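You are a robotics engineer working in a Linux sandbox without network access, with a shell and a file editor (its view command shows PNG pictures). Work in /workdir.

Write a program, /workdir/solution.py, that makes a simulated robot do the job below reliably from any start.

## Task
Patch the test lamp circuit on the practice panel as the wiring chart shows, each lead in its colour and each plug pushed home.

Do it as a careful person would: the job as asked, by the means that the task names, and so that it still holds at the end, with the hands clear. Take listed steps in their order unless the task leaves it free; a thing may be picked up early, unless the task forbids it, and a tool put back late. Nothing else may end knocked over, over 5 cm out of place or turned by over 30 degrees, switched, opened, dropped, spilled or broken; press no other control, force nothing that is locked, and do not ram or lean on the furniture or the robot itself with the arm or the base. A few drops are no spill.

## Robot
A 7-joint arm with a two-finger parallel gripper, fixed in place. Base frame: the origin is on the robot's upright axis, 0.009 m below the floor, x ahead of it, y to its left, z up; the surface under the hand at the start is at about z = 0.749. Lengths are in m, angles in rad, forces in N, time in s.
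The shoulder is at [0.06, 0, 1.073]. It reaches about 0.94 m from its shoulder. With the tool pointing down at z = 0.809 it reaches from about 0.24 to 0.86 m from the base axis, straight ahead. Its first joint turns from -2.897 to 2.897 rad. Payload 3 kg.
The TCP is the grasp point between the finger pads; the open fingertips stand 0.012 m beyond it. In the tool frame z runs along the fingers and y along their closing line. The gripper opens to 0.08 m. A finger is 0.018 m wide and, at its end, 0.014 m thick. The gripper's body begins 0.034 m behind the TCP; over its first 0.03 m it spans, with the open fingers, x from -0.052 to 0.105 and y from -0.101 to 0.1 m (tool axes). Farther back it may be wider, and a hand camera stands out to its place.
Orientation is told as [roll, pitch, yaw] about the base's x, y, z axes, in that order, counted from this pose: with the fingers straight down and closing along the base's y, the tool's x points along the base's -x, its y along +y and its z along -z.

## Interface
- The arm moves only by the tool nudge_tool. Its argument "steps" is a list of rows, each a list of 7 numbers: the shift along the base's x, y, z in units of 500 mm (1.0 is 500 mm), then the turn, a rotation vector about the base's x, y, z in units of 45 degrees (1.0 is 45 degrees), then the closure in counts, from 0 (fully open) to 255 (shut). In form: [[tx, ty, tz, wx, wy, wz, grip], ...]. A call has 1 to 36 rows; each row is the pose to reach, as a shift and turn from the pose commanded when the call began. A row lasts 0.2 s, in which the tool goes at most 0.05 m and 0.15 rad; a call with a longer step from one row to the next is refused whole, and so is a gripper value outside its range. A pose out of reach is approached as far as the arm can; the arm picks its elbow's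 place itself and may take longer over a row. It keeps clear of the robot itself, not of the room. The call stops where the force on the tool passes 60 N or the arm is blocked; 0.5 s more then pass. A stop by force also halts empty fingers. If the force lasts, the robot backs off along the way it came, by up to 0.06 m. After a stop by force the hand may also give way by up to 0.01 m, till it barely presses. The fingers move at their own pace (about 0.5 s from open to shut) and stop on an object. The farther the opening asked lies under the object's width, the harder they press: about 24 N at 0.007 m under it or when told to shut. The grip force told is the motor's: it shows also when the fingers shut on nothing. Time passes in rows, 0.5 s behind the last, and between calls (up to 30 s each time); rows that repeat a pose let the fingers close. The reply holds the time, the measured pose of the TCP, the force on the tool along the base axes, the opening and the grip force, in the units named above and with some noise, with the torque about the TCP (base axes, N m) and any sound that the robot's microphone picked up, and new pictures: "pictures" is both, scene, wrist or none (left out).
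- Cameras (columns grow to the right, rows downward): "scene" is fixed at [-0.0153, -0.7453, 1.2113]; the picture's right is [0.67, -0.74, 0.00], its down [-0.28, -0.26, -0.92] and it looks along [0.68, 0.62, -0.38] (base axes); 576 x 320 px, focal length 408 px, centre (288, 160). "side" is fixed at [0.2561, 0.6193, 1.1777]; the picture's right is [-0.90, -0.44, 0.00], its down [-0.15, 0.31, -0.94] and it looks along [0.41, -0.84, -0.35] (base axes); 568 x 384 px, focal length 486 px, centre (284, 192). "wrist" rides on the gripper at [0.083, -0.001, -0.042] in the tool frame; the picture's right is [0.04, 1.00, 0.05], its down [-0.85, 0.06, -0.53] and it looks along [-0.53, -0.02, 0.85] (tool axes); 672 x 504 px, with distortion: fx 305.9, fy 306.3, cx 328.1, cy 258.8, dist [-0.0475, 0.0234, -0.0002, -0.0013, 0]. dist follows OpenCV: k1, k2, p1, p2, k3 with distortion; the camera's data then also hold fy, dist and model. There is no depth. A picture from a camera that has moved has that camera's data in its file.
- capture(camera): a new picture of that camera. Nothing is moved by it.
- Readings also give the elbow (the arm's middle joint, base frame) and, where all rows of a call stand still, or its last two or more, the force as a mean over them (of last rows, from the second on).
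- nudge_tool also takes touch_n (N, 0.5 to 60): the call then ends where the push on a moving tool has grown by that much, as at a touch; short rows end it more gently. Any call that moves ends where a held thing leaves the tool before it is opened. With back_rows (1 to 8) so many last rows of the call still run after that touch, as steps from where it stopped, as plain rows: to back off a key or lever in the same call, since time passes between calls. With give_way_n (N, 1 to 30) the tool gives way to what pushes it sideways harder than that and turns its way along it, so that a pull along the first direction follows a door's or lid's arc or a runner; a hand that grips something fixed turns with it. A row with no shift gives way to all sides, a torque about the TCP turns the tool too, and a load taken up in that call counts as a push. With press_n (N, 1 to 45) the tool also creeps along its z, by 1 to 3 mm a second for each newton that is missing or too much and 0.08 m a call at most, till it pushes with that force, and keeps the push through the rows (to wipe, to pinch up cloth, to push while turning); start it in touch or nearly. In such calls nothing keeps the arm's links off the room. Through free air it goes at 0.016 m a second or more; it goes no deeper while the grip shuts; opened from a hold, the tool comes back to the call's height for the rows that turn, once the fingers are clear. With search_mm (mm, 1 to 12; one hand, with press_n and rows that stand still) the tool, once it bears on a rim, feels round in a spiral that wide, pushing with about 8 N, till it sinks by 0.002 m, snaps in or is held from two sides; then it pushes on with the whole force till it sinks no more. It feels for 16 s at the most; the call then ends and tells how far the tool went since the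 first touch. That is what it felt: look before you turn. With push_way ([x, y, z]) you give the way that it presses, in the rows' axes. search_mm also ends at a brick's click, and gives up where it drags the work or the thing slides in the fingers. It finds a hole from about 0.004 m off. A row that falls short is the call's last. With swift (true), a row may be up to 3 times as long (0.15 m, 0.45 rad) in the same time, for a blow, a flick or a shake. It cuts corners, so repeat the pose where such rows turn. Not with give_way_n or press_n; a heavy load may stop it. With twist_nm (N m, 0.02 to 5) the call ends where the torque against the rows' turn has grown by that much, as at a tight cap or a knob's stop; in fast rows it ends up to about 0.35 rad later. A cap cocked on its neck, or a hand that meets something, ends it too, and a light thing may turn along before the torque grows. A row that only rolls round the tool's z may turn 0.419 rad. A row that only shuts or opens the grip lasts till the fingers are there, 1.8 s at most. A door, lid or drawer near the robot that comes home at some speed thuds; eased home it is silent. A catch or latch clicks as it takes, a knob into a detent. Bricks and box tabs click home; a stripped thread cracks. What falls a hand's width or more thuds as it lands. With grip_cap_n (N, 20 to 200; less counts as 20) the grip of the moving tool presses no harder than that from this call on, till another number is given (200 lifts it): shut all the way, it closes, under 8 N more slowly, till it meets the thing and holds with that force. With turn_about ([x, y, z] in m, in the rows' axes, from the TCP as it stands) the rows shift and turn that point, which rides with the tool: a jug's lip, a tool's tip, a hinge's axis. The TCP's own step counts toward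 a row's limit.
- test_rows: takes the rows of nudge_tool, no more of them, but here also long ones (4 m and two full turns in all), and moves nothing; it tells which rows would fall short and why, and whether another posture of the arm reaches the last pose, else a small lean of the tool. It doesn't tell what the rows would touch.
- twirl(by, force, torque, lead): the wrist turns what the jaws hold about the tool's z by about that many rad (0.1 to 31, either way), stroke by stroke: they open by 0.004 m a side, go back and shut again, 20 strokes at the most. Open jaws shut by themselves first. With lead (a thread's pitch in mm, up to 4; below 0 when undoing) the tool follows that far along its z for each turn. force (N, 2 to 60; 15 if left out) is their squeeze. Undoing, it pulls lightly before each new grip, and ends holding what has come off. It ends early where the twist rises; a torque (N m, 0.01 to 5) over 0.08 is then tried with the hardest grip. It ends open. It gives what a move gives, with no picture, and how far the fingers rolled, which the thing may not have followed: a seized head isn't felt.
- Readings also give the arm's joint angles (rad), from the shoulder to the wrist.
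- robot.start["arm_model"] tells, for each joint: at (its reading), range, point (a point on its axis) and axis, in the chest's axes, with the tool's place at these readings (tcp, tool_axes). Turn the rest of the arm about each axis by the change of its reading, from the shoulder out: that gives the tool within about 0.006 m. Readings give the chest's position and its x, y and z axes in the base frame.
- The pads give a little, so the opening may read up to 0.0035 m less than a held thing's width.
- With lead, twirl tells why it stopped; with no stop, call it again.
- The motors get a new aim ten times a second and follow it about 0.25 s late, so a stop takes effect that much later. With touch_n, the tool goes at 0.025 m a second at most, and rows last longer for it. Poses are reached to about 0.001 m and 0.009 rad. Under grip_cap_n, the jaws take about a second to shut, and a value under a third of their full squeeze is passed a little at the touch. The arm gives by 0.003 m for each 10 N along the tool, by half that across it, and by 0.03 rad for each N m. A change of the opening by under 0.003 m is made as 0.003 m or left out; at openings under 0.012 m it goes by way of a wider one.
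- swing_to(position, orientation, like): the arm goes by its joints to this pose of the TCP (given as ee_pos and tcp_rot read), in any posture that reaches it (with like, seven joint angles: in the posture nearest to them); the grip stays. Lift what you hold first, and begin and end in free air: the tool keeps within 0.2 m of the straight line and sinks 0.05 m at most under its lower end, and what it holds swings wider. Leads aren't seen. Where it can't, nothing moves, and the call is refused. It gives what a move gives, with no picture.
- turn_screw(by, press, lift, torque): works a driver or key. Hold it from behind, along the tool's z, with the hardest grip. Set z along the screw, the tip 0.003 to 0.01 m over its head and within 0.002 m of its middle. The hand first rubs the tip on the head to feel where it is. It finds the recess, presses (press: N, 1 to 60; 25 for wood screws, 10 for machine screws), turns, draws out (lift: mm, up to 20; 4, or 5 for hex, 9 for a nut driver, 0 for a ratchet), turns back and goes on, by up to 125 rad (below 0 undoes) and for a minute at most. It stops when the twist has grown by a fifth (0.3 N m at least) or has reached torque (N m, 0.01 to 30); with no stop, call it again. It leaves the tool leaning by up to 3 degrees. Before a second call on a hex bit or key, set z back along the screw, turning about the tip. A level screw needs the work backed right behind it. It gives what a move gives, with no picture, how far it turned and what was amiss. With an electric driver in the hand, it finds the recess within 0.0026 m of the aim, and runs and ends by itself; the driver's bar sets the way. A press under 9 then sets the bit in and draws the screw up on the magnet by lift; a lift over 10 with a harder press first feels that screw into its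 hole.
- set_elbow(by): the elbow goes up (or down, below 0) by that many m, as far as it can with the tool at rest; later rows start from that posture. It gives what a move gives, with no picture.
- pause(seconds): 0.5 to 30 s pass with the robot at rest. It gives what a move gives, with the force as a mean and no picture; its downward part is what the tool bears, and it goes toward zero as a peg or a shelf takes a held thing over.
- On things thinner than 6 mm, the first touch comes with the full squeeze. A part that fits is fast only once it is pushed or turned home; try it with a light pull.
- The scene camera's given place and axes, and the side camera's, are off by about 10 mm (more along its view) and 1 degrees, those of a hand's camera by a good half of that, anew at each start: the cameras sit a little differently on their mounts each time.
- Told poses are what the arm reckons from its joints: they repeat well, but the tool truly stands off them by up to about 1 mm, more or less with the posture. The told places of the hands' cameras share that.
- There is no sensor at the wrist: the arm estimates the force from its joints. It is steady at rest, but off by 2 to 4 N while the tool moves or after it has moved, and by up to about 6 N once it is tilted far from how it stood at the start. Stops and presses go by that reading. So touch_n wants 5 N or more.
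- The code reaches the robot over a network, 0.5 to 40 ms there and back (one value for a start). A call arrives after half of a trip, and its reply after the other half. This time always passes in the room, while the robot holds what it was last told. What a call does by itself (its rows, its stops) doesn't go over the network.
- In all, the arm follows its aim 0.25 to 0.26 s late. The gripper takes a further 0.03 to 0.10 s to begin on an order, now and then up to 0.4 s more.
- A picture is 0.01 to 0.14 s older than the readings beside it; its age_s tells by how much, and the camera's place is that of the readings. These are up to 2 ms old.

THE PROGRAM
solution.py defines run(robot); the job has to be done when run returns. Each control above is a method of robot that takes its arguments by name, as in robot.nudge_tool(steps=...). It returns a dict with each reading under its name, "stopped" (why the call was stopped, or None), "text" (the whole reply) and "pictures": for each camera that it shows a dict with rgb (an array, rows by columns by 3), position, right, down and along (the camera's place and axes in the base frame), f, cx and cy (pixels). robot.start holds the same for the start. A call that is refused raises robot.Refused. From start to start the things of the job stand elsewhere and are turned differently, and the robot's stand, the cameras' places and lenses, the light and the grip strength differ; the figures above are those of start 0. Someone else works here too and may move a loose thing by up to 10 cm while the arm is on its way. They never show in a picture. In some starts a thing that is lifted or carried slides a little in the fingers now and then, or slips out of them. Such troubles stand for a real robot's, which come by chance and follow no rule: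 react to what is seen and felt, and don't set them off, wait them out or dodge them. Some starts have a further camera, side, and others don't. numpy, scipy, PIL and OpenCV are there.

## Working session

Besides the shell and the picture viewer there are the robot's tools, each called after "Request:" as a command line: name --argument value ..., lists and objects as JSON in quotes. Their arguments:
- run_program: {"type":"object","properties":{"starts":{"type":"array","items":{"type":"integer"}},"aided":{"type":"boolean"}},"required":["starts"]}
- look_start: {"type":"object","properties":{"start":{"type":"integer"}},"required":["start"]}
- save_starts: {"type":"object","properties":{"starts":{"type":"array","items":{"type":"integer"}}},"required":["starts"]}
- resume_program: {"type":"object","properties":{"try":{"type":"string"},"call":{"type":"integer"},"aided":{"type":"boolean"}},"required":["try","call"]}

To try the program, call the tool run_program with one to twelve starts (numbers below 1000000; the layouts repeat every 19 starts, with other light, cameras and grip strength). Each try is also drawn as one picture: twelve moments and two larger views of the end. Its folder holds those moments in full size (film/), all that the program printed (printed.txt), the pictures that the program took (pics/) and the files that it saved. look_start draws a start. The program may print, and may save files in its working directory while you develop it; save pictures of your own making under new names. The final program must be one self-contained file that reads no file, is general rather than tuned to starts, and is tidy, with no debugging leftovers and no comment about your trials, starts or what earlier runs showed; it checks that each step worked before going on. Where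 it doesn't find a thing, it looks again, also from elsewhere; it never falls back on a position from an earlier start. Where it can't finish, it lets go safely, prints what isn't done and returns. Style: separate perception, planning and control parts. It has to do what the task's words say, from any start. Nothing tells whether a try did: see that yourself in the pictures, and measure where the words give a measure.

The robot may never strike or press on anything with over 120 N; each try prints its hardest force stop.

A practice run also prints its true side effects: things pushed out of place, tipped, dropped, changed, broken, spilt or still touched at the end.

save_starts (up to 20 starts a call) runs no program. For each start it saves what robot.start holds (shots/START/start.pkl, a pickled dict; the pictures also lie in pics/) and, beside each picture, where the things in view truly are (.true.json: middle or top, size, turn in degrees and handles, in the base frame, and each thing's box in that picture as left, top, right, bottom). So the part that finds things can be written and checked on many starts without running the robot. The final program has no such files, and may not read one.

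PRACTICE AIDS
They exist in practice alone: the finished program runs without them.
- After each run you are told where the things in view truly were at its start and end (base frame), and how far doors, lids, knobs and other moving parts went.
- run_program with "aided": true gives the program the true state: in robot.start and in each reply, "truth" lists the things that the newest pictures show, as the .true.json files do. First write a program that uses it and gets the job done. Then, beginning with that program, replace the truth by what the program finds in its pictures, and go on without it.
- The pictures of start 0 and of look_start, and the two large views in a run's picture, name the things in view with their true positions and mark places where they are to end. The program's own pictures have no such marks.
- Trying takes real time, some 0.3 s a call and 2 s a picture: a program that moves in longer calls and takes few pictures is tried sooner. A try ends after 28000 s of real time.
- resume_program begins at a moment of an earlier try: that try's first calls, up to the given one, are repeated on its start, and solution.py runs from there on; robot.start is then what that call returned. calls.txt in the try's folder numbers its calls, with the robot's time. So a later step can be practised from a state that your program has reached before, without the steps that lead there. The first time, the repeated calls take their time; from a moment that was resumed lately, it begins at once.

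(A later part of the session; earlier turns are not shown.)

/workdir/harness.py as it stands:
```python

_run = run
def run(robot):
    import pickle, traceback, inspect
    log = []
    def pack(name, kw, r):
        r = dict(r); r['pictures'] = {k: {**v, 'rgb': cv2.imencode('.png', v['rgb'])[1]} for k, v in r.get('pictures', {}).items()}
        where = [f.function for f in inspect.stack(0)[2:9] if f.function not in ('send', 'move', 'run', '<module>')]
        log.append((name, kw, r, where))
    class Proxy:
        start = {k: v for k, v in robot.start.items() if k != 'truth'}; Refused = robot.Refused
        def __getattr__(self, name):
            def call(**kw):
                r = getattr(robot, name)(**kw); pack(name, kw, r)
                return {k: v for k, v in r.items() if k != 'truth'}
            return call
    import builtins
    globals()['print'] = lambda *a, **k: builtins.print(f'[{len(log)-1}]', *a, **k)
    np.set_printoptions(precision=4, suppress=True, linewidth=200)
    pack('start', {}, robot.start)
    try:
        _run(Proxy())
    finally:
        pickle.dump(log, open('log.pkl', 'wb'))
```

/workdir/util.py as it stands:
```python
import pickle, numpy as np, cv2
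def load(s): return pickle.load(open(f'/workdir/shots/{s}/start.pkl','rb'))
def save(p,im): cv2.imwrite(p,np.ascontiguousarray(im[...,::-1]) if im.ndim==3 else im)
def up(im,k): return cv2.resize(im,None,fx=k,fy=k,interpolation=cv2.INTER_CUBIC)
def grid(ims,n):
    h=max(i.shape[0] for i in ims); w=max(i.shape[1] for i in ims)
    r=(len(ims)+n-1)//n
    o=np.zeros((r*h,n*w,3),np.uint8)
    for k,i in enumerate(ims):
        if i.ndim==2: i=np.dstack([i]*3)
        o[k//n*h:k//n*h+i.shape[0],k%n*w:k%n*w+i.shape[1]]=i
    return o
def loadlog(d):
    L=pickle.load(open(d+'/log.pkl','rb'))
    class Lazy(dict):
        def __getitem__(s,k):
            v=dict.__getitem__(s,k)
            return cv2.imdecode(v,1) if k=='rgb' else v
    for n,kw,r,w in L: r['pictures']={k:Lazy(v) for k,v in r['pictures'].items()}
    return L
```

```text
truly, at the start (base frame, m): red patch lead middle [0.691, 0.135, 0.767]; red patch plug middle [0.597, 0.131, 0.782], turned -102.0 degrees; red patch plug middle [0.606, 0.168, 0.782], turned -102.0 degrees; red patch lead middle [0.569, -0.358, 0.767]; red patch plug middle [0.483, -0.325, 0.782], turned -102.0 degrees; red patch plug middle [0.474, -0.361, 0.782], turned -102.0 degrees; yellow patch lead middle [0.673, 0.063, 0.767]; yellow patch plug middle [0.579, 0.058, 0.782], turned -103.0 degrees; yellow patch plug middle [0.588, 0.094, 0.782], turned -102.0 degrees; yellow patch lead middle [0.532, -0.504, 0.767]; yellow patch plug middle [0.446, -0.471, 0.782], turned -102.0 degrees; yellow patch plug middle [0.437, -0.508, 0.782], turned -103.0 degrees; blue patch lead middle [0.546, -0.446, 0.767]; blue patch plug middle [0.465, -0.398, 0.782], turned -105.0 degrees; blue patch plug middle [0.455, -0.435, 0.782], turned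 -106.0 degrees; black patch lead middle [0.707, 0.195, 0.767]
truly, at the end (base frame, m): red patch lead middle [0.749, -0.144, 0.806]; red patch plug middle [0.676, -0.086, 0.804], turned -112.0 degrees; red patch plug middle [0.661, -0.143, 0.804], turned -137.0 degrees; red patch lead middle [0.733, -0.234, 0.805]; red patch plug middle [0.65, -0.187, 0.804], turned -101.0 degrees; red patch plug middle [0.636, -0.244, 0.804], turned -77.0 degrees; yellow patch lead middle [0.632, -0.182, 0.816]; yellow patch plug middle [0.56, -0.164, 0.804], turned -100.0 degrees; yellow patch plug middle [0.546, -0.221, 0.804], turned -128.0 degrees; yellow patch lead middle [0.587, -0.325, 0.799]; yellow patch plug middle [0.535, -0.265, 0.804], turned -53.0 degrees; yellow patch plug middle [0.625, -0.288, 0.804], turned -105.0 degrees; blue patch lead middle [0.627, -0.224, 0.826]; blue patch plug middle [0.571, -0.12, 0.804], turned -94.0 degrees; blue patch plug middle [0.558, -0.329, 0.775], turned -69.0 degrees; black patch lead middle [0.665, -0.009, 0.805]
0.1  1.2]
[72] z of: [2.967, -4.014]
the tool went since the first touch: [-0.0004, 0.0005, -0.007]
chest position: [-0.0001, 0.0, 1.0731]
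chest axes: [[1.0, 0.0, 0.0], [0.0, 1.0, 0.0], [0.0, 0.0, 1.0]]
stopped in row 5: it sank and bears again, or is held from two sides; the commanded pose is now the measured one
[73] press 30 [0.0008 0.0001 0.0009] [-2.34  0.68 14.37] True
[77] pick ('red', array([-0.0022, -0.0003,  0.    ]), np.float64(0.94))
[81] ring [-0.     -0.0003  0.    ]
[84] press 30 [0.0003 0.0001 0.0008] [-5.27 -0.22 13.52] True
[88] pick ('red', array([-0.001, -0.001,  0.   ]), np.float64(0.88))
[92] ring [ 0.0002 -0.0001  0.    ]
[94] rim [0.0007 0.     0.0151] [-1.3 -0.4  1.3]
[95] f: [2.618, -4.189]
the tool went since the first touch: [-0.0011, 0.0001, -0.0113]
chest position: [0.0001, 0.0001, 1.0728]
chest axes: [[1.0, 0.0, 0.0], [0.0, 1.0, 0.0], [0.0, 0.0, 1.0]]
stopped in row 5: it sank and bears again, or is held from two sides; the commanded pose is now the measured one
[96] press 30 [-0.0003 -0.0002  0.0005] [-7.69  0.6  18.11] True
[100] pick ('yellow', array([-0.002 , -0.0004,  0.    ]), np.float64(0.97))
[104] ring [0.0002 0.0001 0.    ]
[107] press 30 [ 0.0001 -0.      0.0008] [-6.11 -0.77 14.11] True
[111] pick ('yellow', array([-0.0052,  0.0024,  0.    ]), np.float64(0.59))
[115] ring [-0.0001 -0.      0.    ]
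[117] rim [-0.0002 -0.      0.0139] [ 0.4 -0.9 -0.9]
[118] 's z of: [2.967, -4.189]
the tool went since the first touch: [0.001, 0.0006, -0.0042]
chest position: [-0.0, -0.0, 1.0729]
chest axes: [[1.0, 0.0, 0.0], [0.0, 1.0, 0.0], [0.0, 0.0, 1.0]]
stopped in row 5: it sank and bears again, or is held from two sides; the commanded pose is now the measured one
[119] press 30 [0.0015 0.0006 0.0005] [-4.4   0.06 16.16] True
[123] pick ('blue', array([-0.0027, -0.0003,  0.    ]), np.float64(0.97))
[133] pick ('black', array([-0.0048, -0.0037,  0.    ]), np.float64(0.59))
[143] pick ('blue', array([-0.0048,  0.0006,  0.    ]), np.float64(0.94))
[147] ring [-0.0006 -0.0001  0.    ]
[149] rim [-0.0001 -0.0001  0.0141] [-0.4 -0.6 -0.8]
[150]  z of: [2.793, -4.363]
the tool went since the first touch: [0.0016, -0.0004, -0.0042]
chest position: [-0.0, -0.0, 1.0729]
chest axes: [[1.0, 0.0, 0.0], [0.0, 1.0, 0.0], [0.0, 0.0, 1.0]]
stopped in row 5: it sank and bears again, or is held from two sides; the commanded pose is now the measured one
[151] press 30 [0.0021 0.0002 0.0003] [-3.18  0.02 14.09] True
[155] pick None
[159] LOST None

start 15: the program ran to its end; ended at 408 s after 185 calls; force stops 0; side effects: none; picture: runs/005_start15/film.png
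truly, at the start (base frame, m): red patch lead middle [0.588, 0.267, 0.773]; red patch plug middle [0.499, 0.245, 0.789], turned -86.0 degrees; red patch plug middle [0.495, 0.285, 0.789], turned -86.0 degrees; red patch lead middle [0.64, -0.248, 0.773]; red patch plug middle [0.548, -0.244, 0.789], turned -82.0 degrees; red patch plug middle [0.552, -0.284, 0.789], turned -83.0 degrees; yellow patch lead middle [0.594, 0.202, 0.773]; yellow patch plug middle [0.507, 0.166, 0.789], turned -82.0 degrees; yellow patch plug middle [0.503, 0.206, 0.789], turned -82.0 degrees; yellow patch lead middle [0.657, -0.413, 0.773]; yellow patch plug middle [0.564, -0.402, 0.789], turned -84.0 degrees; yellow patch plug middle [0.568, -0.442, 0.789], turned -84.0 degrees; blue patch lead middle [0.647, -0.325, 0.773]; blue patch plug middle [0.556, -0.323, 0.789], turned -83.0 degrees; blue patch plug middle [0.56, -0.363, 0.789], turned -82.0 degrees; black patch lead middle [0.579, 0.36, 0.773]
truly, at the end (base frame, m): red patch lead middle [0.74, 0.042, 0.812]; red patch plug middle [0.653, 0.06, 0.818], turned -89.0 degrees; red patch plug middle [0.66, -0.001, 0.819], turned -110.0 degrees; red patch lead middle [0.756, -0.065, 0.81]; red patch plug middle [0.664, -0.048, 0.818], turned -75.0 degrees; red patch plug middle [0.67, -0.109, 0.818], turned -53.0 degrees; yellow patch lead middle [0.638, -0.05, 0.821]; yellow patch plug middle [0.568, -0.058, 0.818], turned -82.0 degrees; yellow patch plug middle [0.574, -0.119, 0.818], turned -112.0 degrees; yellow patch lead middle [0.654, -0.205, 0.803]; yellow patch plug middle [0.578, -0.167, 0.818], turned -41.0 degrees; yellow patch plug middle [0.675, -0.157, 0.818], turned -83.0 degrees; blue patch lead middle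 [0.621, 0.004, 0.842]; blue patch plug middle [0.563, -0.01, 0.818], turned -89.0 degrees; blue patch plug middle [0.556, 0.051, 0.818], turned -25.0 degrees; black patch lead middle [0.602, 0.129, 0.816]
09] press 42 [0.0006 0.0007 0.0075] [-16.24  -0.15  38.35] False
[113] pick ('yellow', array([-0.0013, -0.0006,  0.    ]), np.float64(1.0))
[117] ring [0.0007 0.0003 0.    ]
[119] rim [0.0002 0.0001 0.0131] [-1.7 -0.9  3.1]
[120] .967, -4.189]
the tool went since the first touch: [0.0, -0.0016, 0.0007]
chest position: [-0.0002, -0.0001, 1.0729]
chest axes: [[1.0, 0.0, 0.0001], [0.0, 1.0, 0.0], [-0.0001, 0.0, 1.0]]
stopped in row 5: it sank and bears again, or is held from two sides; the commanded pose is now the measured one
[121] press 30 [ 0.0002 -0.0012  0.0059] [-5.01  0.38 16.71] False
[122] press 42 [ 0.001  -0.0012  0.0055] [-10.67   2.75  37.79] False
[126] pick None
[130] ring [ 0.0014 -0.001   0.    ]
[132] rim [ 0.0003 -0.0001  0.0152] [-1.7 -0.8  1.3]
[133] .142, -4.014]
the tool went since the first touch: [-0.0015, 0.0018, -0.003]
chest position: [0.0001, 0.0001, 1.073]
chest axes: [[1.0, 0.0, 0.0001], [0.0, 1.0, 0.0], [-0.0001, 0.0, 1.0]]
stopped in row 5: it sank and bears again, or is held from two sides; the commanded pose is now the measured one
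[134] press 30 [0.0001 0.0015 0.009 ] [-4.72  1.95 20.08] False
[135] press 42 [0.0018 0.0014 0.0043] [-4.68  1.97 34.06] False
[139] pick ('blue', array([-0.0017, -0.0004,  0.    ]), np.float64(0.97))
[149] pick ('blue', array([-0.0021, -0.0005,  0.    ]), np.float64(0.97))
[159] pick None
[163] ring [0.0004 0.0001 0.    ]
[165] rim [-0.0001  0.0004  0.015 ] [-1.  -1.3 -0.1]
[166] 7, -4.189]
the tool went since the first touch: [-0.0013, -0.0014, 0.0001]
chest position: [-0.0001, 0.0001, 1.0731]
chest axes: [[1.0, 0.0, 0.0002], [0.0, 1.0, 0.0], [-0.0002, 0.0, 1.0]]
stopped in row 5: it sank and bears again, or is held from two sides; the commanded pose is now the measured one
[167] press 30 [-0.0001 -0.0009  0.0086] [-5.68  0.51 18.5 ] False
[168] press 42 [ 0.0015 -0.0011  0.0042] [-5.91  0.38 32.98] False
[172] pick ('blue', array([-0.0053, -0.0042,  0.    ]), np.float64(0.62))
[176] ring [-0.0011 -0.0007  0.    ]
[178] rim [-0.0002  0.0003  0.0131] [-2.6  0.5  5. ]
[179] 93, -4.363]
the tool went since the first touch: [-0.0002, 0.0025, 0.0001]
chest position: [-0.0002, 0.0001, 1.0729]
chest axes: [[1.0, 0.0, 0.0001], [0.0, 1.0, 0.0], [-0.0001, 0.0, 1.0]]
stopped in row 5: it sank and bears again, or is held from two sides; the commanded pose is now the measured one
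[180] press 30 [0.0009 0.0024 0.0099] [-6.37 -1.16 18.59] False
[181] press 42 [0.0032 0.0023 0.0043] [-4.7  -0.92 32.16] False

start 16: the program ran to its end; ended at 313 s after 166 calls; force stops 0; side effects: none; picture: runs/005_start16/film.png
truly, at the start (base frame, m): red patch lead middle [0.649, 0.127, 0.764]; red patch plug middle [0.555, 0.114, 0.78], turned -97.0 degrees; red patch plug middle [0.561, 0.153, 0.78], turned -97.0 degrees; red patch lead middle [0.567, -0.416, 0.764]; red patch plug middle [0.48, -0.376, 0.78], turned -100.0 degrees; red patch plug middle [0.474, -0.416, 0.78], turned -101.0 degrees; yellow patch lead middle [0.634, 0.034, 0.764]; yellow patch plug middle [0.543, 0.035, 0.78], turned -101.0 degrees; yellow patch plug middle [0.549, 0.074, 0.78], turned -100.0 degrees; yellow patch lead middle [0.543, -0.575, 0.764]; yellow patch plug middle [0.456, -0.534, 0.78], turned -100.0 degrees; yellow patch plug middle [0.45, -0.574, 0.78], turned -101.0 degrees; blue patch lead middle [0.554, -0.495, 0.764]; blue patch plug middle [0.469, -0.455, 0.78], turned -100.0 degrees; blue patch plug middle [0.462, -0.495, 0.78], turned -101.0 degrees; black patch lead middle [0.66, 0.199, 0.764]
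truly, at the end (base frame, m): red patch lead middle [0.737, -0.15, 0.806]; red patch plug middle [0.659, -0.107, 0.803], turned -91.0 degrees; red patch plug middle [0.65, -0.168, 0.803], turned -139.0 degrees; red patch lead middle [0.725, -0.267, 0.802]; red patch plug middle [0.643, -0.216, 0.803], turned -103.0 degrees; red patch plug middle [0.633, -0.277, 0.803], turned -62.0 degrees; yellow patch lead middle [0.613, -0.22, 0.819]; yellow patch plug middle [0.546, -0.2, 0.803], turned -103.0 degrees; yellow patch plug middle [0.536, -0.262, 0.803], turned -143.0 degrees; yellow patch lead middle [0.591, -0.364, 0.795]; yellow patch plug middle [0.529, -0.309, 0.803], turned -54.0 degrees; yellow patch plug middle [0.626, -0.324, 0.803], turned -104.0 degrees; blue patch lead middle [0.555, -0.293, 0.803]; blue patch plug middle [0.553, -0.153, 0.803], turned -124.0 degrees; blue patch plug middle [0.449, -0.398, 0.763], turned -3.0 degrees; black patch lead middle [0.627, -0.031, 0.808]

[64] press 30 [ 0.0012 -0.0001  0.0007] [-4.36  1.63 12.45] True
[68] pick ('yellow', array([-0.0001,  0.0026,  0.    ]), np.float64(0.71))
[72] ring [-0.0011  0.0003  0.    ]
[74] rim [ 0.0005 -0.0005  0.0183] [-0.2 -1.1  0.9]
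[75] of: [3.142, -3.84]
the tool went since the first touch: [-0.001, 0.0005, -0.0107]
chest position: [-0.0001, 0.0001, 1.0729]
chest axes: [[1.0, 0.0, 0.0], [0.0, 1.0, 0.0], [0.0, 0.0, 1.0]]
stopped in row 5: it sank and bears again, or is held from two sides; the commanded pose is now the measured one
[76] press 30 [ 0.0003 -0.0004  0.0017] [-5.68  1.8  15.9 ] True
[80] pick ('red', array([-0.0011, -0.0002,  0.    ]), np.float64(1.0))
[84] ring [-0.0005 -0.0007  0.    ]
[87] press 30 [0.0017 0.0002 0.0057] [-6.57 -0.96 17.32] False
[88] press 42 [ 0.0028 -0.     -0.0088] [-7.04  0.14 25.47] True
[92] pick ('red', array([-0.0006, -0.0009,  0.    ]), np.float64(0.88))
[96] ring [-0.0009 -0.0006  0.    ]
[99] press 30 [0.0006 0.0002 0.0054] [-4.99  0.6  18.42] False
[100] press 42 [ 0.002   0.0001 -0.0051] [-8.52  1.04 27.21] True
[104] pick ('yellow', array([-0.0013, -0.0001,  0.    ]), np.float64(1.0))
[108] ring [-0.0006 -0.      0.    ]
[111] press 30 [0.0011 0.0001 0.0005] [-3.2  -1.04 12.43] True
[115] pick ('yellow', array([-0.004 ,  0.0039,  0.    ]), np.float64(0.59))
[119] ring [-0.0009  0.      0.    ]
[121] rim [ 0.0004 -0.0001  0.0155] [ 0.3 -1.5 -0.8]
[122]  of: [3.142, -4.014]
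the tool went since the first touch: [0.0001, -0.0002, -0.0066]
chest position: [-0.0, 0.0001, 1.0731]
chest axes: [[1.0, 0.0, 0.0], [0.0, 1.0, 0.0], [0.0, 0.0, 1.0]]
stopped in row 5: it sank and bears again, or is held from two sides; the commanded pose is now the measured one
[123] press 30 [ 0.0027 -0.0001  0.0003] [-1.41  0.03 13.97] True
[127] pick ('blue', array([-0.0014, -0.    ,  0.    ]), np.float64(0.97))
[137] pick ('blue', array([-0.0022,  0.0002,  0.    ]), np.float64(0.88))
[143] rim [ 0.0003 -0.0007  0.0162] [ 0.  -0.4  1.7]
[144]  of: [3.316, -3.665]
the tool went since the first touch: [-0.0029, -0.005, -0.0165]
chest position: [-0.0, 0.0001, 1.0731]
chest axes: [[1.0, 0.0, 0.0], [0.0, 1.0, 0.0], [0.0, 0.0, 1.0]]
stopped in row 5: it sank and bears again, or is held from two sides; the commanded pose is now the measured one
[148] pick ('blue', array([-0.0024, -0.0002,  0.    ]), np.float64(0.88))
[152] ring [-0.0003 -0.0004  0.    ]
[155] press 30 [0.0001 0.0002 0.0001] [-4.61  2.34 11.98] True
[159] pick None
[163] LOST None

start 17: the program ran to its end; ended at 363 s after 173 calls; force stops 0; side effects: none; picture: runs/005_start17/film.png
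truly, at the start (base frame, m): red patch lead middle [0.685, 0.069, 0.757]; red patch plug middle [0.595, 0.081, 0.772], turned -104.0 degrees; red patch plug middle [0.603, 0.117, 0.772], turned -105.0 degrees; red patch lead middle [0.586, -0.398, 0.758]; red patch plug middle [0.499, -0.37, 0.772], turned -99.0 degrees; red patch plug middle [0.491, -0.407, 0.772], turned -100.0 degrees; yellow patch lead middle [0.67, 0.0, 0.758]; yellow patch plug middle [0.58, 0.008, 0.772], turned -104.0 degrees; yellow patch plug middle [0.588, 0.044, 0.772], turned -104.0 degrees; yellow patch lead middle [0.554, -0.545, 0.758]; yellow patch plug middle [0.468, -0.516, 0.772], turned -99.0 degrees; yellow patch plug middle [0.46, -0.552, 0.772], turned -100.0 degrees; blue patch lead middle [0.57, -0.473, 0.758]; blue patch plug middle [0.483, -0.443, 0.772], turned -100.0 degrees; blue patch plug middle [0.476, -0.479, 0.772], turned -100.0 degrees; black patch lead middle [0.705, 0.159, 0.758]
truly, at the end (base frame, m): red patch lead middle [0.755, -0.16, 0.801]; red patch plug middle [0.668, -0.186, 0.8], turned -125.0 degrees; red patch plug middle [0.681, -0.129, 0.8], turned -113.0 degrees; red patch lead middle [0.742, -0.27, 0.79]; red patch plug middle [0.659, -0.229, 0.8], turned -95.0 degrees; red patch plug middle [0.647, -0.285, 0.8], turned -77.0 degrees; yellow patch lead middle [0.642, -0.27, 0.804]; yellow patch plug middle [0.558, -0.266, 0.799], turned -126.0 degrees; yellow patch plug middle [0.57, -0.21, 0.8], turned -107.0 degrees; yellow patch lead middle [0.606, -0.37, 0.784]; yellow patch plug middle [0.548, -0.31, 0.794], turned -60.0 degrees; yellow patch plug middle [0.637, -0.329, 0.8], turned -105.0 degrees; blue patch lead middle [0.672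, -0.142, 0.801]; blue patch plug middle [0.592, -0.11, 0.799], turned -77.0 degrees; blue patch plug middle [0.58, -0.166, 0.794], turned -76.0 degrees; black patch lead middle [0.67, -0.036, 0.795]
red one
[106] press 30 [0.0003 0.0011 0.0059] [-5.82  2.5  15.21] False
[107] press 42 [0.0024 0.0005 0.0047] [-10.31   3.47  35.85] False
[111] pick ('yellow', array([-0.0022, -0.0004,  0.    ]), np.float64(0.94))
[115] ring [-0.0006  0.0012  0.    ]
[117] rim [ 0.0005 -0.0001  0.0129] [-2.7  0.3  2.4]
[118] 189]
the tool went since the first touch: [-0.0019, -0.001, 0.0003]
chest position: [-0.0003, 0.0002, 1.0733]
chest axes: [[1.0, 0.0, 0.0002], [0.0, 1.0, -0.0001], [-0.0002, 0.0001, 1.0]]
stopped in row 5: it sank and bears again, or is held from two sides; the commanded pose is now the measured one
[119] press 30 [ 0.0003 -0.0012  0.0059] [-6.26  3.28 15.92] False
[120] press 42 [ 0.0011 -0.001   0.005 ] [-12.08   5.42  37.77] False
[124] pick None
[128] ring [-0.001  -0.0002  0.    ]
[130] rim [0.0006 0.     0.0145] [-0.9  0.4  1.2]
[131]  [2.967, -4.014]
the tool went since the first touch: [-0.0023, -0.0009, -0.0027]
chest position: [0.0, -0.0, 1.073]
chest axes: [[1.0, 0.0, 0.0001], [0.0, 1.0, 0.0], [-0.0001, 0.0, 1.0]]
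stopped in row 5: it sank and bears again, or is held from two sides; the commanded pose is now the measured one
[132] press 30 [ 0.0001 -0.0008  0.0081] [-4.75  4.1  19.51] False
[133] press 42 [ 0.0021 -0.0007  0.0042] [-4.81  5.3  33.62] False
[137] pick ('blue', array([-0.0024, -0.0001,  0.    ]), np.float64(0.94))
[147] pick ('blue', array([-0.0029, -0.0008,  0.    ]), np.float64(0.79))
[151] ring [-0.0008  0.      0.    ]
[153] rim [0.0005 0.0004 0.0129] [1.  0.5 4.3]
[154] [2.793, -4.189]
the tool went since the first touch: [0.0002, 0.0006, -0.0002]
chest position: [0.0, 0.0001, 1.0731]
chest axes: [[1.0, 0.0001, 0.0], [-0.0001, 1.0, 0.0], [0.0, 0.0, 1.0]]
stopped in row 5: it sank and bears again, or is held from two sides; the commanded pose is now the measured one
[155] press 30 [0.0004 0.0011 0.0061] [-5.3   2.05 16.36] False
[156] press 42 [0.0018 0.0006 0.0005] [-8.59  2.71 31.39] True
[160] pick None
[164] ring [-0.0009  0.0003  0.    ]
[166] rim [ 0.0006 -0.      0.0143] [0.2 0.5 1.4]
[167] .363]
the tool went since the first touch: [0.0003, 0.0016, -0.0026]
chest position: [0.0002, 0.0001, 1.0731]
chest axes: [[1.0, 0.0001, -0.0001], [-0.0001, 1.0, 0.0], [0.0001, 0.0, 1.0]]
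stopped in row 5: it sank and bears again, or is held from two sides; the commanded pose is now the measured one
[168] press 30 [0.0004 0.0016 0.0053] [-3.44  3.46 16.87] False
[169] press 42 [0.0011 0.0011 0.0043] [-11.44   4.98  37.81] False

start 18: the program ran to its end; ended at 298 s after 175 calls; force stops 2, the hardest at 84 N; side effects: none; picture: runs/005_start18/film.png
truly, at the start (base frame, m): red patch lead middle [0.702, 0.101, 0.769]; red patch plug middle [0.611, 0.11, 0.785], turned -105.0 degrees; red patch plug middle [0.619, 0.148, 0.785], turned -104.0 degrees; red patch lead middle [0.592, -0.396, 0.769]; red patch plug middle [0.507, -0.358, 0.785], turned -102.0 degrees; red patch plug middle [0.499, -0.396, 0.785], turned -103.0 degrees; yellow patch lead middle [0.685, 0.027, 0.769]; yellow patch plug middle [0.594, 0.035, 0.785], turned -105.0 degrees; yellow patch plug middle [0.603, 0.072, 0.785], turned -104.0 degrees; yellow patch lead middle [0.56, -0.54, 0.769]; yellow patch plug middle [0.474, -0.509, 0.785], turned -100.0 degrees; yellow patch plug middle [0.466, -0.547, 0.785], turned -101.0 degrees; blue patch lead middle [0.577, -0.465, 0.769]; blue patch plug middle [0.491, -0.433, 0.785], turned -101.0 degrees; blue patch plug middle [0.482, -0.471, 0.785], turned -101.0 degrees; black patch lead middle [0.721, 0.185, 0.769]
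truly, at the end (base frame, m): red patch lead middle [0.759, -0.17, 0.797]; red patch plug middle [0.699, -0.109, 0.813], turned -108.0 degrees; red patch plug middle [0.686, -0.169, 0.814], turned 179.0 degrees; red patch lead middle [0.748, -0.277, 0.794]; red patch plug middle [0.675, -0.213, 0.813], turned -103.0 degrees; red patch plug middle [0.663, -0.272, 0.807], turned -77.0 degrees; yellow patch lead middle [0.638, -0.189, 0.816]; yellow patch plug middle [0.584, -0.192, 0.813], turned -94.0 degrees; yellow patch plug middle [0.57, -0.251, 0.807], turned -137.0 degrees; yellow patch lead middle [0.627, -0.278, 0.826]; yellow patch plug middle [0.56, -0.296, 0.807], turned -75.0 degrees; yellow patch plug middle [0.653, -0.317, 0.813], turned -101.0 degrees; blue patch lead middle [0.627, -0.183, 0.82]; blue patch plug middle [0.594, -0.147, 0.807], turned -113.0 degrees; blue patch plug middle [0.607, -0.089, 0.812], turned -79.0 degrees; black patch lead middle [0.707, -0.016, 0.795]
lse
[54] press 42 [ 0.0018 -0.0006 -0.0038] [-7.13  0.32 28.98] True
[58] pick ('yellow', array([-0.0015,  0.0002,  0.    ]), np.float64(0.91))
[62] ring [ 0.0002 -0.0003  0.    ]
[65] press 30 [ 0.0023 -0.0001  0.0049] [-3.81  1.43 16.65] False
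[66] press 42 [ 0.003  -0.0001  0.0023] [-8.49  5.02 35.63] False
[70] pick ('yellow', array([-0.001 ,  0.0003,  0.    ]), np.float64(0.94))
[74] ring [ 0.0003 -0.0003  0.    ]
[77] press 30 [ 0.0015 -0.      0.0046] [-3.8   3.17 17.37] False
[78] press 42 [ 0.0014 -0.0001 -0.0018] [-6.08  4.9  29.11] True
[82] pick ('red', array([-0.0015, -0.0003,  0.    ]), np.float64(0.97))
[86] ring [ 0.0009 -0.0002  0.    ]
[89] press 30 [0.0019 0.     0.0052] [-4.21 -1.09 17.22] False
[90] press 42 [0.0024 0.0004 0.0023] [-9.17  0.55 34.77] False
[94] pick ('red', array([-0.0008, -0.0006,  0.    ]), np.float64(0.88))
[98] ring [ 0.0011 -0.0002  0.    ]
[101] press 30 [0.0005 0.0002 0.0049] [-6.52  1.04 17.28] False
[102] press 42 [ 0.0017  0.0001 -0.0004] [-9.3   1.43 32.86] False
[106] pick ('yellow', array([-0.0015, -0.0004,  0.    ]), np.float64(0.94))
[110] ring [0.0006 0.0001 0.    ]
[113] press 30 [0.0017 0.0001 0.0057] [-4.17  1.71 19.14] False
[114] press 42 [0.0021 0.0002 0.0024] [-9.05  4.46 35.5 ] False
[118] pick ('yellow', array([-0.0019, -0.0011,  0.    ]), np.float64(0.97))
[122] ring [ 0.0009 -0.0001  0.    ]
[124] rim [ 0.0002 -0.0001  0.0123] [-1.   0.3  4.5]
[125]  since the first touch: [-0.0002, 0.0002, -0.005]
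chest position: [-0.0, -0.0, 1.0729]
chest axes: [[1.0, 0.0, 0.0], [0.0, 1.0, 0.0], [0.0, 0.0, 1.0]]
stops so far: 1, the hardest at 75 N
stopped in row 5: it sank and bears again, or is held from two sides; the commanded pose is now the measured one
[126] press 30 [0.0016 0.     0.004 ] [-3.6   2.08 19.79] False
[127] press 42 [ 0.0013  0.0004 -0.0015] [-5.83  2.44 29.61] True
[131] pick ('blue', array([-0.002 ,  0.0002,  0.    ]), np.float64(1.0))
[141] pick ('blue', array([-0.0014,  0.0001,  0.    ]), np.float64(1.0))
[151] pick ('blue', array([-0.0021, -0.0003,  0.    ]), np.float64(0.97))
[155] ring [0.0009 0.0004 0.    ]
[158] press 30 [ 0.0021 -0.0002  0.0044] [-3.52  0.41 17.78] False
[159] press 42 [ 0.0022 -0.0001 -0.0016] [-9.05  1.92 33.05] True
[163] pick ('blue', array([-0.0005,  0.001 ,  0.    ]), np.float64(0.82))
[167] ring [0.0007 0.0001 0.    ]
[170] press 30 [ 0.0013 -0.0003  0.0047] [-5.82  0.34 19.05] False
[171] press 42 [ 0.002  -0.0002  0.0027] [-10.75   1.66  36.96] False
```

```bash
cd /workdir; ls; ls parts runs; wc -l parts/*.py exp1.py harness.py util.py; cat parts/p0_head.py parts/p1_panel.py
```

```text
a1.py
a2.py
a3.py
base.py
cam0.py
exp1.py
harness.py
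parts
pics
runs
shots
show.py
solution.py
src.py
start0
t1.py
t2.py
t3.py
t4.py
util.py
v
parts:
p0_head.py
p1_panel.py
p2_plug.py
p4_arm.py

runs:
002_start0
003_start0
004_start1
004_start2
004_start3
004_start4
004_start5
004_start6
004_start7
004_start8
005_start10
005_start11
005_start12
005_start13
005_start14
005_start15
005_start16
005_start17
005_start18
005_start9
   45 parts/p0_head.py
  198 parts/p1_panel.py
  106 parts/p2_plug.py
   71 parts/p4_arm.py
   57 exp1.py
   24 harness.py
   20 util.py
  521 total
"""Patch the test lamp circuit on the practice panel as the wiring chart shows.

Perception finds the panel, the chart's links and the plugs in the hand camera's pictures.
Planning gives each link a lead and finds ways that keep the cords slack and off free sockets.
Control carries the plugs over one at a time, pushes them home and checks each step.
"""
import itertools
from dataclasses import dataclass, field

import cv2
import numpy as np
from scipy.optimize import least_squares
from scipy.spatial import cKDTree
from scipy.spatial.transform import Rotation

# Shapes of the kit in metres, at nominal size; its true size and place are measured.
# Panel frame: origin amid the sockets on the top face, x toward the chart, y left, z up.
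SOCKETS = np.array([[x, y, 0.0] for x in (-0.049, 0.049)
                    for y in (0.134, 0.086, 0.024, -0.024, -0.086, -0.134)])
SOCKET_NAMES = ("LAMP 1", "LAMP 2", "AMMETER 1", "AMMETER 2", "REGULATOR 1", "REGULATOR 2",
                "SUPPLY N", "SUPPLY L", "FUSE 1", "FUSE 2", "SWITCH 1", "SWITCH 2")
RACK_HOLES = np.array([[[-0.087, side * (0.208 + 0.04 * k), -0.022] for k in range(6)]
                       for side in (1, -1)])
RING_RADIUS = 0.008
PLUG_RADIUS = 0.0065
PLUG_LENGTH = 0.032
PIN_LENGTH = 0.016
CHART_LEAN = 0.5
CHART_SEARCH_CENTRE = np.array([0.22, 0.0, 0.05])
PANEL_SEARCH_CENTRE = np.array([0.6, 0.0, 0.8])

UP = np.array([0.0, 0.0, 1.0])


class Trouble(Exception):
    """A step did not work out."""


def unit(vector):
    return np.asarray(vector) / np.maximum(np.linalg.norm(vector, axis=-1, keepdims=True), 1e-12)


def turn(yaw, pitch=0.0):
    return Rotation.from_euler("xyz", [0.0, pitch, yaw])


# --------------------------------------------------------------------------------------------
# Perception
# --------------------------------------------------------------------------------------------

class View:
    """A picture with its camera model; mount is a shift and turn that correct the told pose."""

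    def __init__(self, picture, mount=(0.0,) * 6):
        told = np.array([picture["right"], picture["down"], picture["along"]]).T
        told = Rotation.from_matrix(told).as_matrix()
        self.origin = np.array(picture["position"]) + told @ mount[:3]
        self.axes = told @ Rotation.from_rotvec(mount[3:]).as_matrix()
        self.focal = np.array([picture["f"], picture.get("fy", picture["f"])])
        self.centre = np.array([picture["cx"], picture["cy"]])
        self.dist = np.array(picture.get("dist", np.zeros(5)), float)
        self.rgb = picture["rgb"]

    def project(self, points):
        local = (np.asarray(points) - self.origin) @ self.axes
        depth = np.maximum(local[..., 2], 1e-3)
        x, y = local[..., 0] / depth, local[..., 1] / depth
        r2 = np.minimum(x * x + y * y, 3.0)
        k1, k2, p1, p2, k3 = self.dist
        gain = 1 + r2 * (k1 + r2 * (k2 + r2 * k3))
        bent = np.stack([x * gain + 2 * p1 * x * y + p2 * (r2 + 2 * x * x),
                         y * gain + 2 * p2 * x * y + p1 * (r2 + 2 * y * y)], -1)
        return bent * self.focal + self.centre

    def pixels(self, uv):
        """Colours at picture places; NaN outside the picture."""
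        grid = np.asarray(uv, np.float32).reshape(-1, np.shape(uv)[-2], 2).clip(-9, 9999)
        colours = cv2.remap(self.rgb.astype(np.float32), grid[..., 0], grid[..., 1],
                            cv2.INTER_LINEAR, borderValue=(np.nan,) * 3)
        return colours.reshape(np.shape(uv)[:-1] + (3,))

    def colours(self, points):
        return self.pixels(self.project(points))


@dataclass
class Frame:
    """Place, turn and size of a part of the kit."""
    origin: np.ndarray
    yaw: float
    scale: float = 1.0

    def world(self, local):
        return self.origin + self.scale * np.asarray(local) @ turn(self.yaw).as_matrix().T

    def local(self, world):
        return (np.asarray(world) - self.origin) @ turn(self.yaw).as_matrix() / self.scale


def level_circle(count):
    angles = np.linspace(0, 2 * np.pi, count, endpoint=False)
    return np.stack([np.cos(angles), np.sin(angles), np.zeros(count)], -1)


def dark_spots(view, origin, axes, reach, pitch=0.0015, most=70):
    """Socket-sized dark spots on a plane, as complex numbers along the plane's two axes."""
    a, b = np.meshgrid(*(np.arange(-r, r, pitch) for r in reach), indexing="ij")
    flat = view.colours(origin + np.stack([a, b], -1) @ axes).min(-1)
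    shade = cv2.GaussianBlur(np.log(np.nan_to_num(flat) + 20), (0, 0), 1.0)

    def around(radius):
        shifts = np.round(level_circle(12)[:, :2] * radius / pitch).astype(int)
        return np.sort([np.roll(shade, shift, (0, 1)) for shift in shifts], axis=0)

    contrast = around(1.5 * RING_RADIUS)[3] - around(0.55 * RING_RADIUS)[-2]
    contrast = cv2.GaussianBlur(np.where(np.isnan(flat), 0, contrast.clip(0)), (0, 0), 2.0)
    peaks = (contrast == cv2.dilate(contrast, np.ones((11, 11)))) & (contrast > 0.04)
    return (a + 1j * b)[peaks][np.argsort(-contrast[peaks])[:most]]


def match_layout(spots, sizes, tolerance, within=np.inf):
    """Lay the socket pattern over the spots; gives each socket's spot, NaN where there is none."""
    layout = SOCKETS[:, 0] + 1j * SOCKETS[:, 1]
    best, best_score = np.full(len(layout), np.nan, complex), 0.0
    if len(spots) < 4:
        return best
    tree = cKDTree(np.c_[spots.real, spots.imag])
    for i, j in itertools.combinations(range(len(layout)), 2):
        factor = (spots[None] - spots[:, None]) / (layout[j] - layout[i])
        fits = (abs(factor) > sizes[0]) & (abs(factor) < sizes[1]) & (factor.real > 0)
        if abs(layout[j] - layout[i]) < 0.15 or not fits.any():
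            continue
        laid = spots[np.nonzero(fits)[0], None] + factor[fits][:, None] * (layout - layout[i])
        miss, nearest = tree.query(np.stack([laid.real, laid.imag], -1))
        score = (1 - (miss / tolerance) ** 2).clip(0).sum(1) * (abs(laid.mean(1)) < within)
        k = score.argmax()
        if score[k] > best_score:
            best, best_score = np.where(miss[k] < tolerance, spots[nearest[k]], np.nan), score[k]
    return best


def find_panel(view, centre=PANEL_SEARCH_CENTRE, within=np.inf, least=10):
    """Rough frame of the panel from one picture, or None."""
    spots = dark_spots(view, centre, np.eye(3)[:2], (0.4, 0.75))
    found = match_layout(spots, (0.8, 1.2), 0.006, within)
    seen = ~np.isnan(found)
    if seen.sum() < least:
        return None
    factor, shift = np.polyfit(SOCKETS[seen, 0] + 1j * SOCKETS[seen, 1], found[seen], 1)
    on_plane = centre + [shift.real, shift.imag, 0.0]
    return Frame(view.origin + (on_plane - view.origin) / abs(factor), np.angle(factor))


def fit_ring(view, guess, scale, reach=0.005):
    """Middle of the socket ring near the guess, or None if it is not plainly seen."""
    spokes, centre, radius = level_circle(48), np.array(guess), RING_RADIUS * scale
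    for span in (reach, 0.002, 0.0015):
        radii = RING_RADIUS * scale + np.linspace(-span, span, 41)
        shade = view.colours(centre + spokes[:, None] * radii[:, None]).mean(-1)
        if np.isnan(shade).any():
            return None
        rise = cv2.GaussianBlur(np.gradient(shade, axis=1), (0, 1), 0.008 / span)
        edge = (centre + spokes * radii[rise.argmax(1), None])[:, :2]
        fit = least_squares(lambda x: np.linalg.norm(edge - x[:2], axis=1) - x[2],
                            [*centre[:2], radius], loss="cauchy", f_scale=0.0003)
        centre[:2], radius = fit.x[:2], fit.x[2]
    round_enough = np.mean(abs(fit.fun) < 0.0005) > 0.8
    return centre if round_enough and abs(radius - RING_RADIUS * scale) < 0.0008 else None


def calibrate(pictures, near):
    """Fit the hand camera's mount and the panel's frame to the rings in several pictures."""
    sightings = []
    for picture in pictures:
        view = View(picture)
        rough = find_panel(view, near, within=0.045, least=6)
        if rough is None:
            continue
        rings = {k: fit_ring(view, guess, 1.0) for k, guess in enumerate(rough.world(SOCKETS))}
        seen = [k for k in rings if rings[k] is not None]
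        if len(seen) >= 6:
            sightings.append((picture, seen, view.project([rings[k] for k in seen]), rough))
    if len(sightings) < 4:
        return None

    def misfit(x):
        sockets = Frame(x[6:9], x[9], x[10]).world(SOCKETS)
        errors = [(View(picture, x[:6]).project(sockets[seen]) - uv).ravel()
                  for picture, seen, uv, _ in sightings]
        return np.concatenate(errors + [x[:3] / 0.02, x[3:6] / 0.04])

    rough = sightings[0][3]
    fit = least_squares(misfit, np.r_[np.zeros(6), rough.origin, rough.yaw, 1.0],
                        loss="soft_l1", f_scale=0.5, x_scale="jac")
    if np.median(abs(fit.fun)) > 0.5:
        return None
    return fit.x[:6], Frame(fit.x[6:9], fit.x[9], fit.x[10])


def paper_white(view, centres, axes):
    """Colour of the white face round each of the given spots."""
    around = view.colours(centres[:, None] + 2.0 * RING_RADIUS * level_circle(24)[:, :2] @ axes)
    return np.percentile(np.nan_to_num(around), 75, axis=1)


def colour_name(balanced):
    """Name of a colour that is given as a share of white."""
    hue, saturation, value = cv2.cvtColor(np.float32([[balanced]]), cv2.COLOR_RGB2HSV)[0, 0]
    if saturation * value < 0.1 or saturation < 0.35:
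        return "black" if value < 0.6 else "white"
    hues = {"red": 0, "yellow": 48, "green": 130, "blue": 220}
    return min(hues, key=lambda name: abs((hue - hues[name] + 180) % 360 - 180))


def line_cover(view, a, b, normal, ink, white):
    """How fully the best arc from a to b lies on ink of the given colour."""
    t = np.linspace(0, 1, 40)[:, None]
    bulges = np.linspace(-0.5, 0.5, 81)[:, None, None]
    arcs = view.colours(a + t * (b - a) + 4 * t * (1 - t) * bulges * np.cross(normal, b - a))
    inked = np.linalg.norm(arcs - ink, axis=-1) < 0.55 * np.linalg.norm(white - ink)
    return inked.mean(1).max()


def read_chart(view, panel):
    """The chart's links as (colour, socket, socket), or None if they are not all plain."""
    axes = turn(panel.yaw).apply([[np.sin(CHART_LEAN), 0, np.cos(CHART_LEAN)], [0, 1, 0]])
    origin = panel.world(CHART_SEARCH_CENTRE)
    found = match_layout(dark_spots(view, origin, axes, (0.2, 0.35)), (0.65, 1.5), 0.016)
    if np.isnan(found).any():
        return None
    dots = origin + np.c_[found.real, found.imag] @ axes
    inks = view.colours(dots[:, None] + 0.003 * level_circle(8)[:, :2] @ axes).mean(1)
    whites = paper_white(view, dots, axes)
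    names = [colour_name(shade) for shade in inks / whites]
    covers = [(line_cover(view, dots[i], dots[j], np.cross(*axes), inks[i], whites[i]), i, j)
              for i, j in itertools.combinations(range(len(dots)), 2) if names[i] == names[j]]
    links, free = [], set(range(len(dots)))
    for cover, i, j in sorted(covers, reverse=True):
        if cover > 0.85 and {i, j} <= free:
            links.append((names[i], i, j))
            free -= {i, j}
    return None if free else links
```

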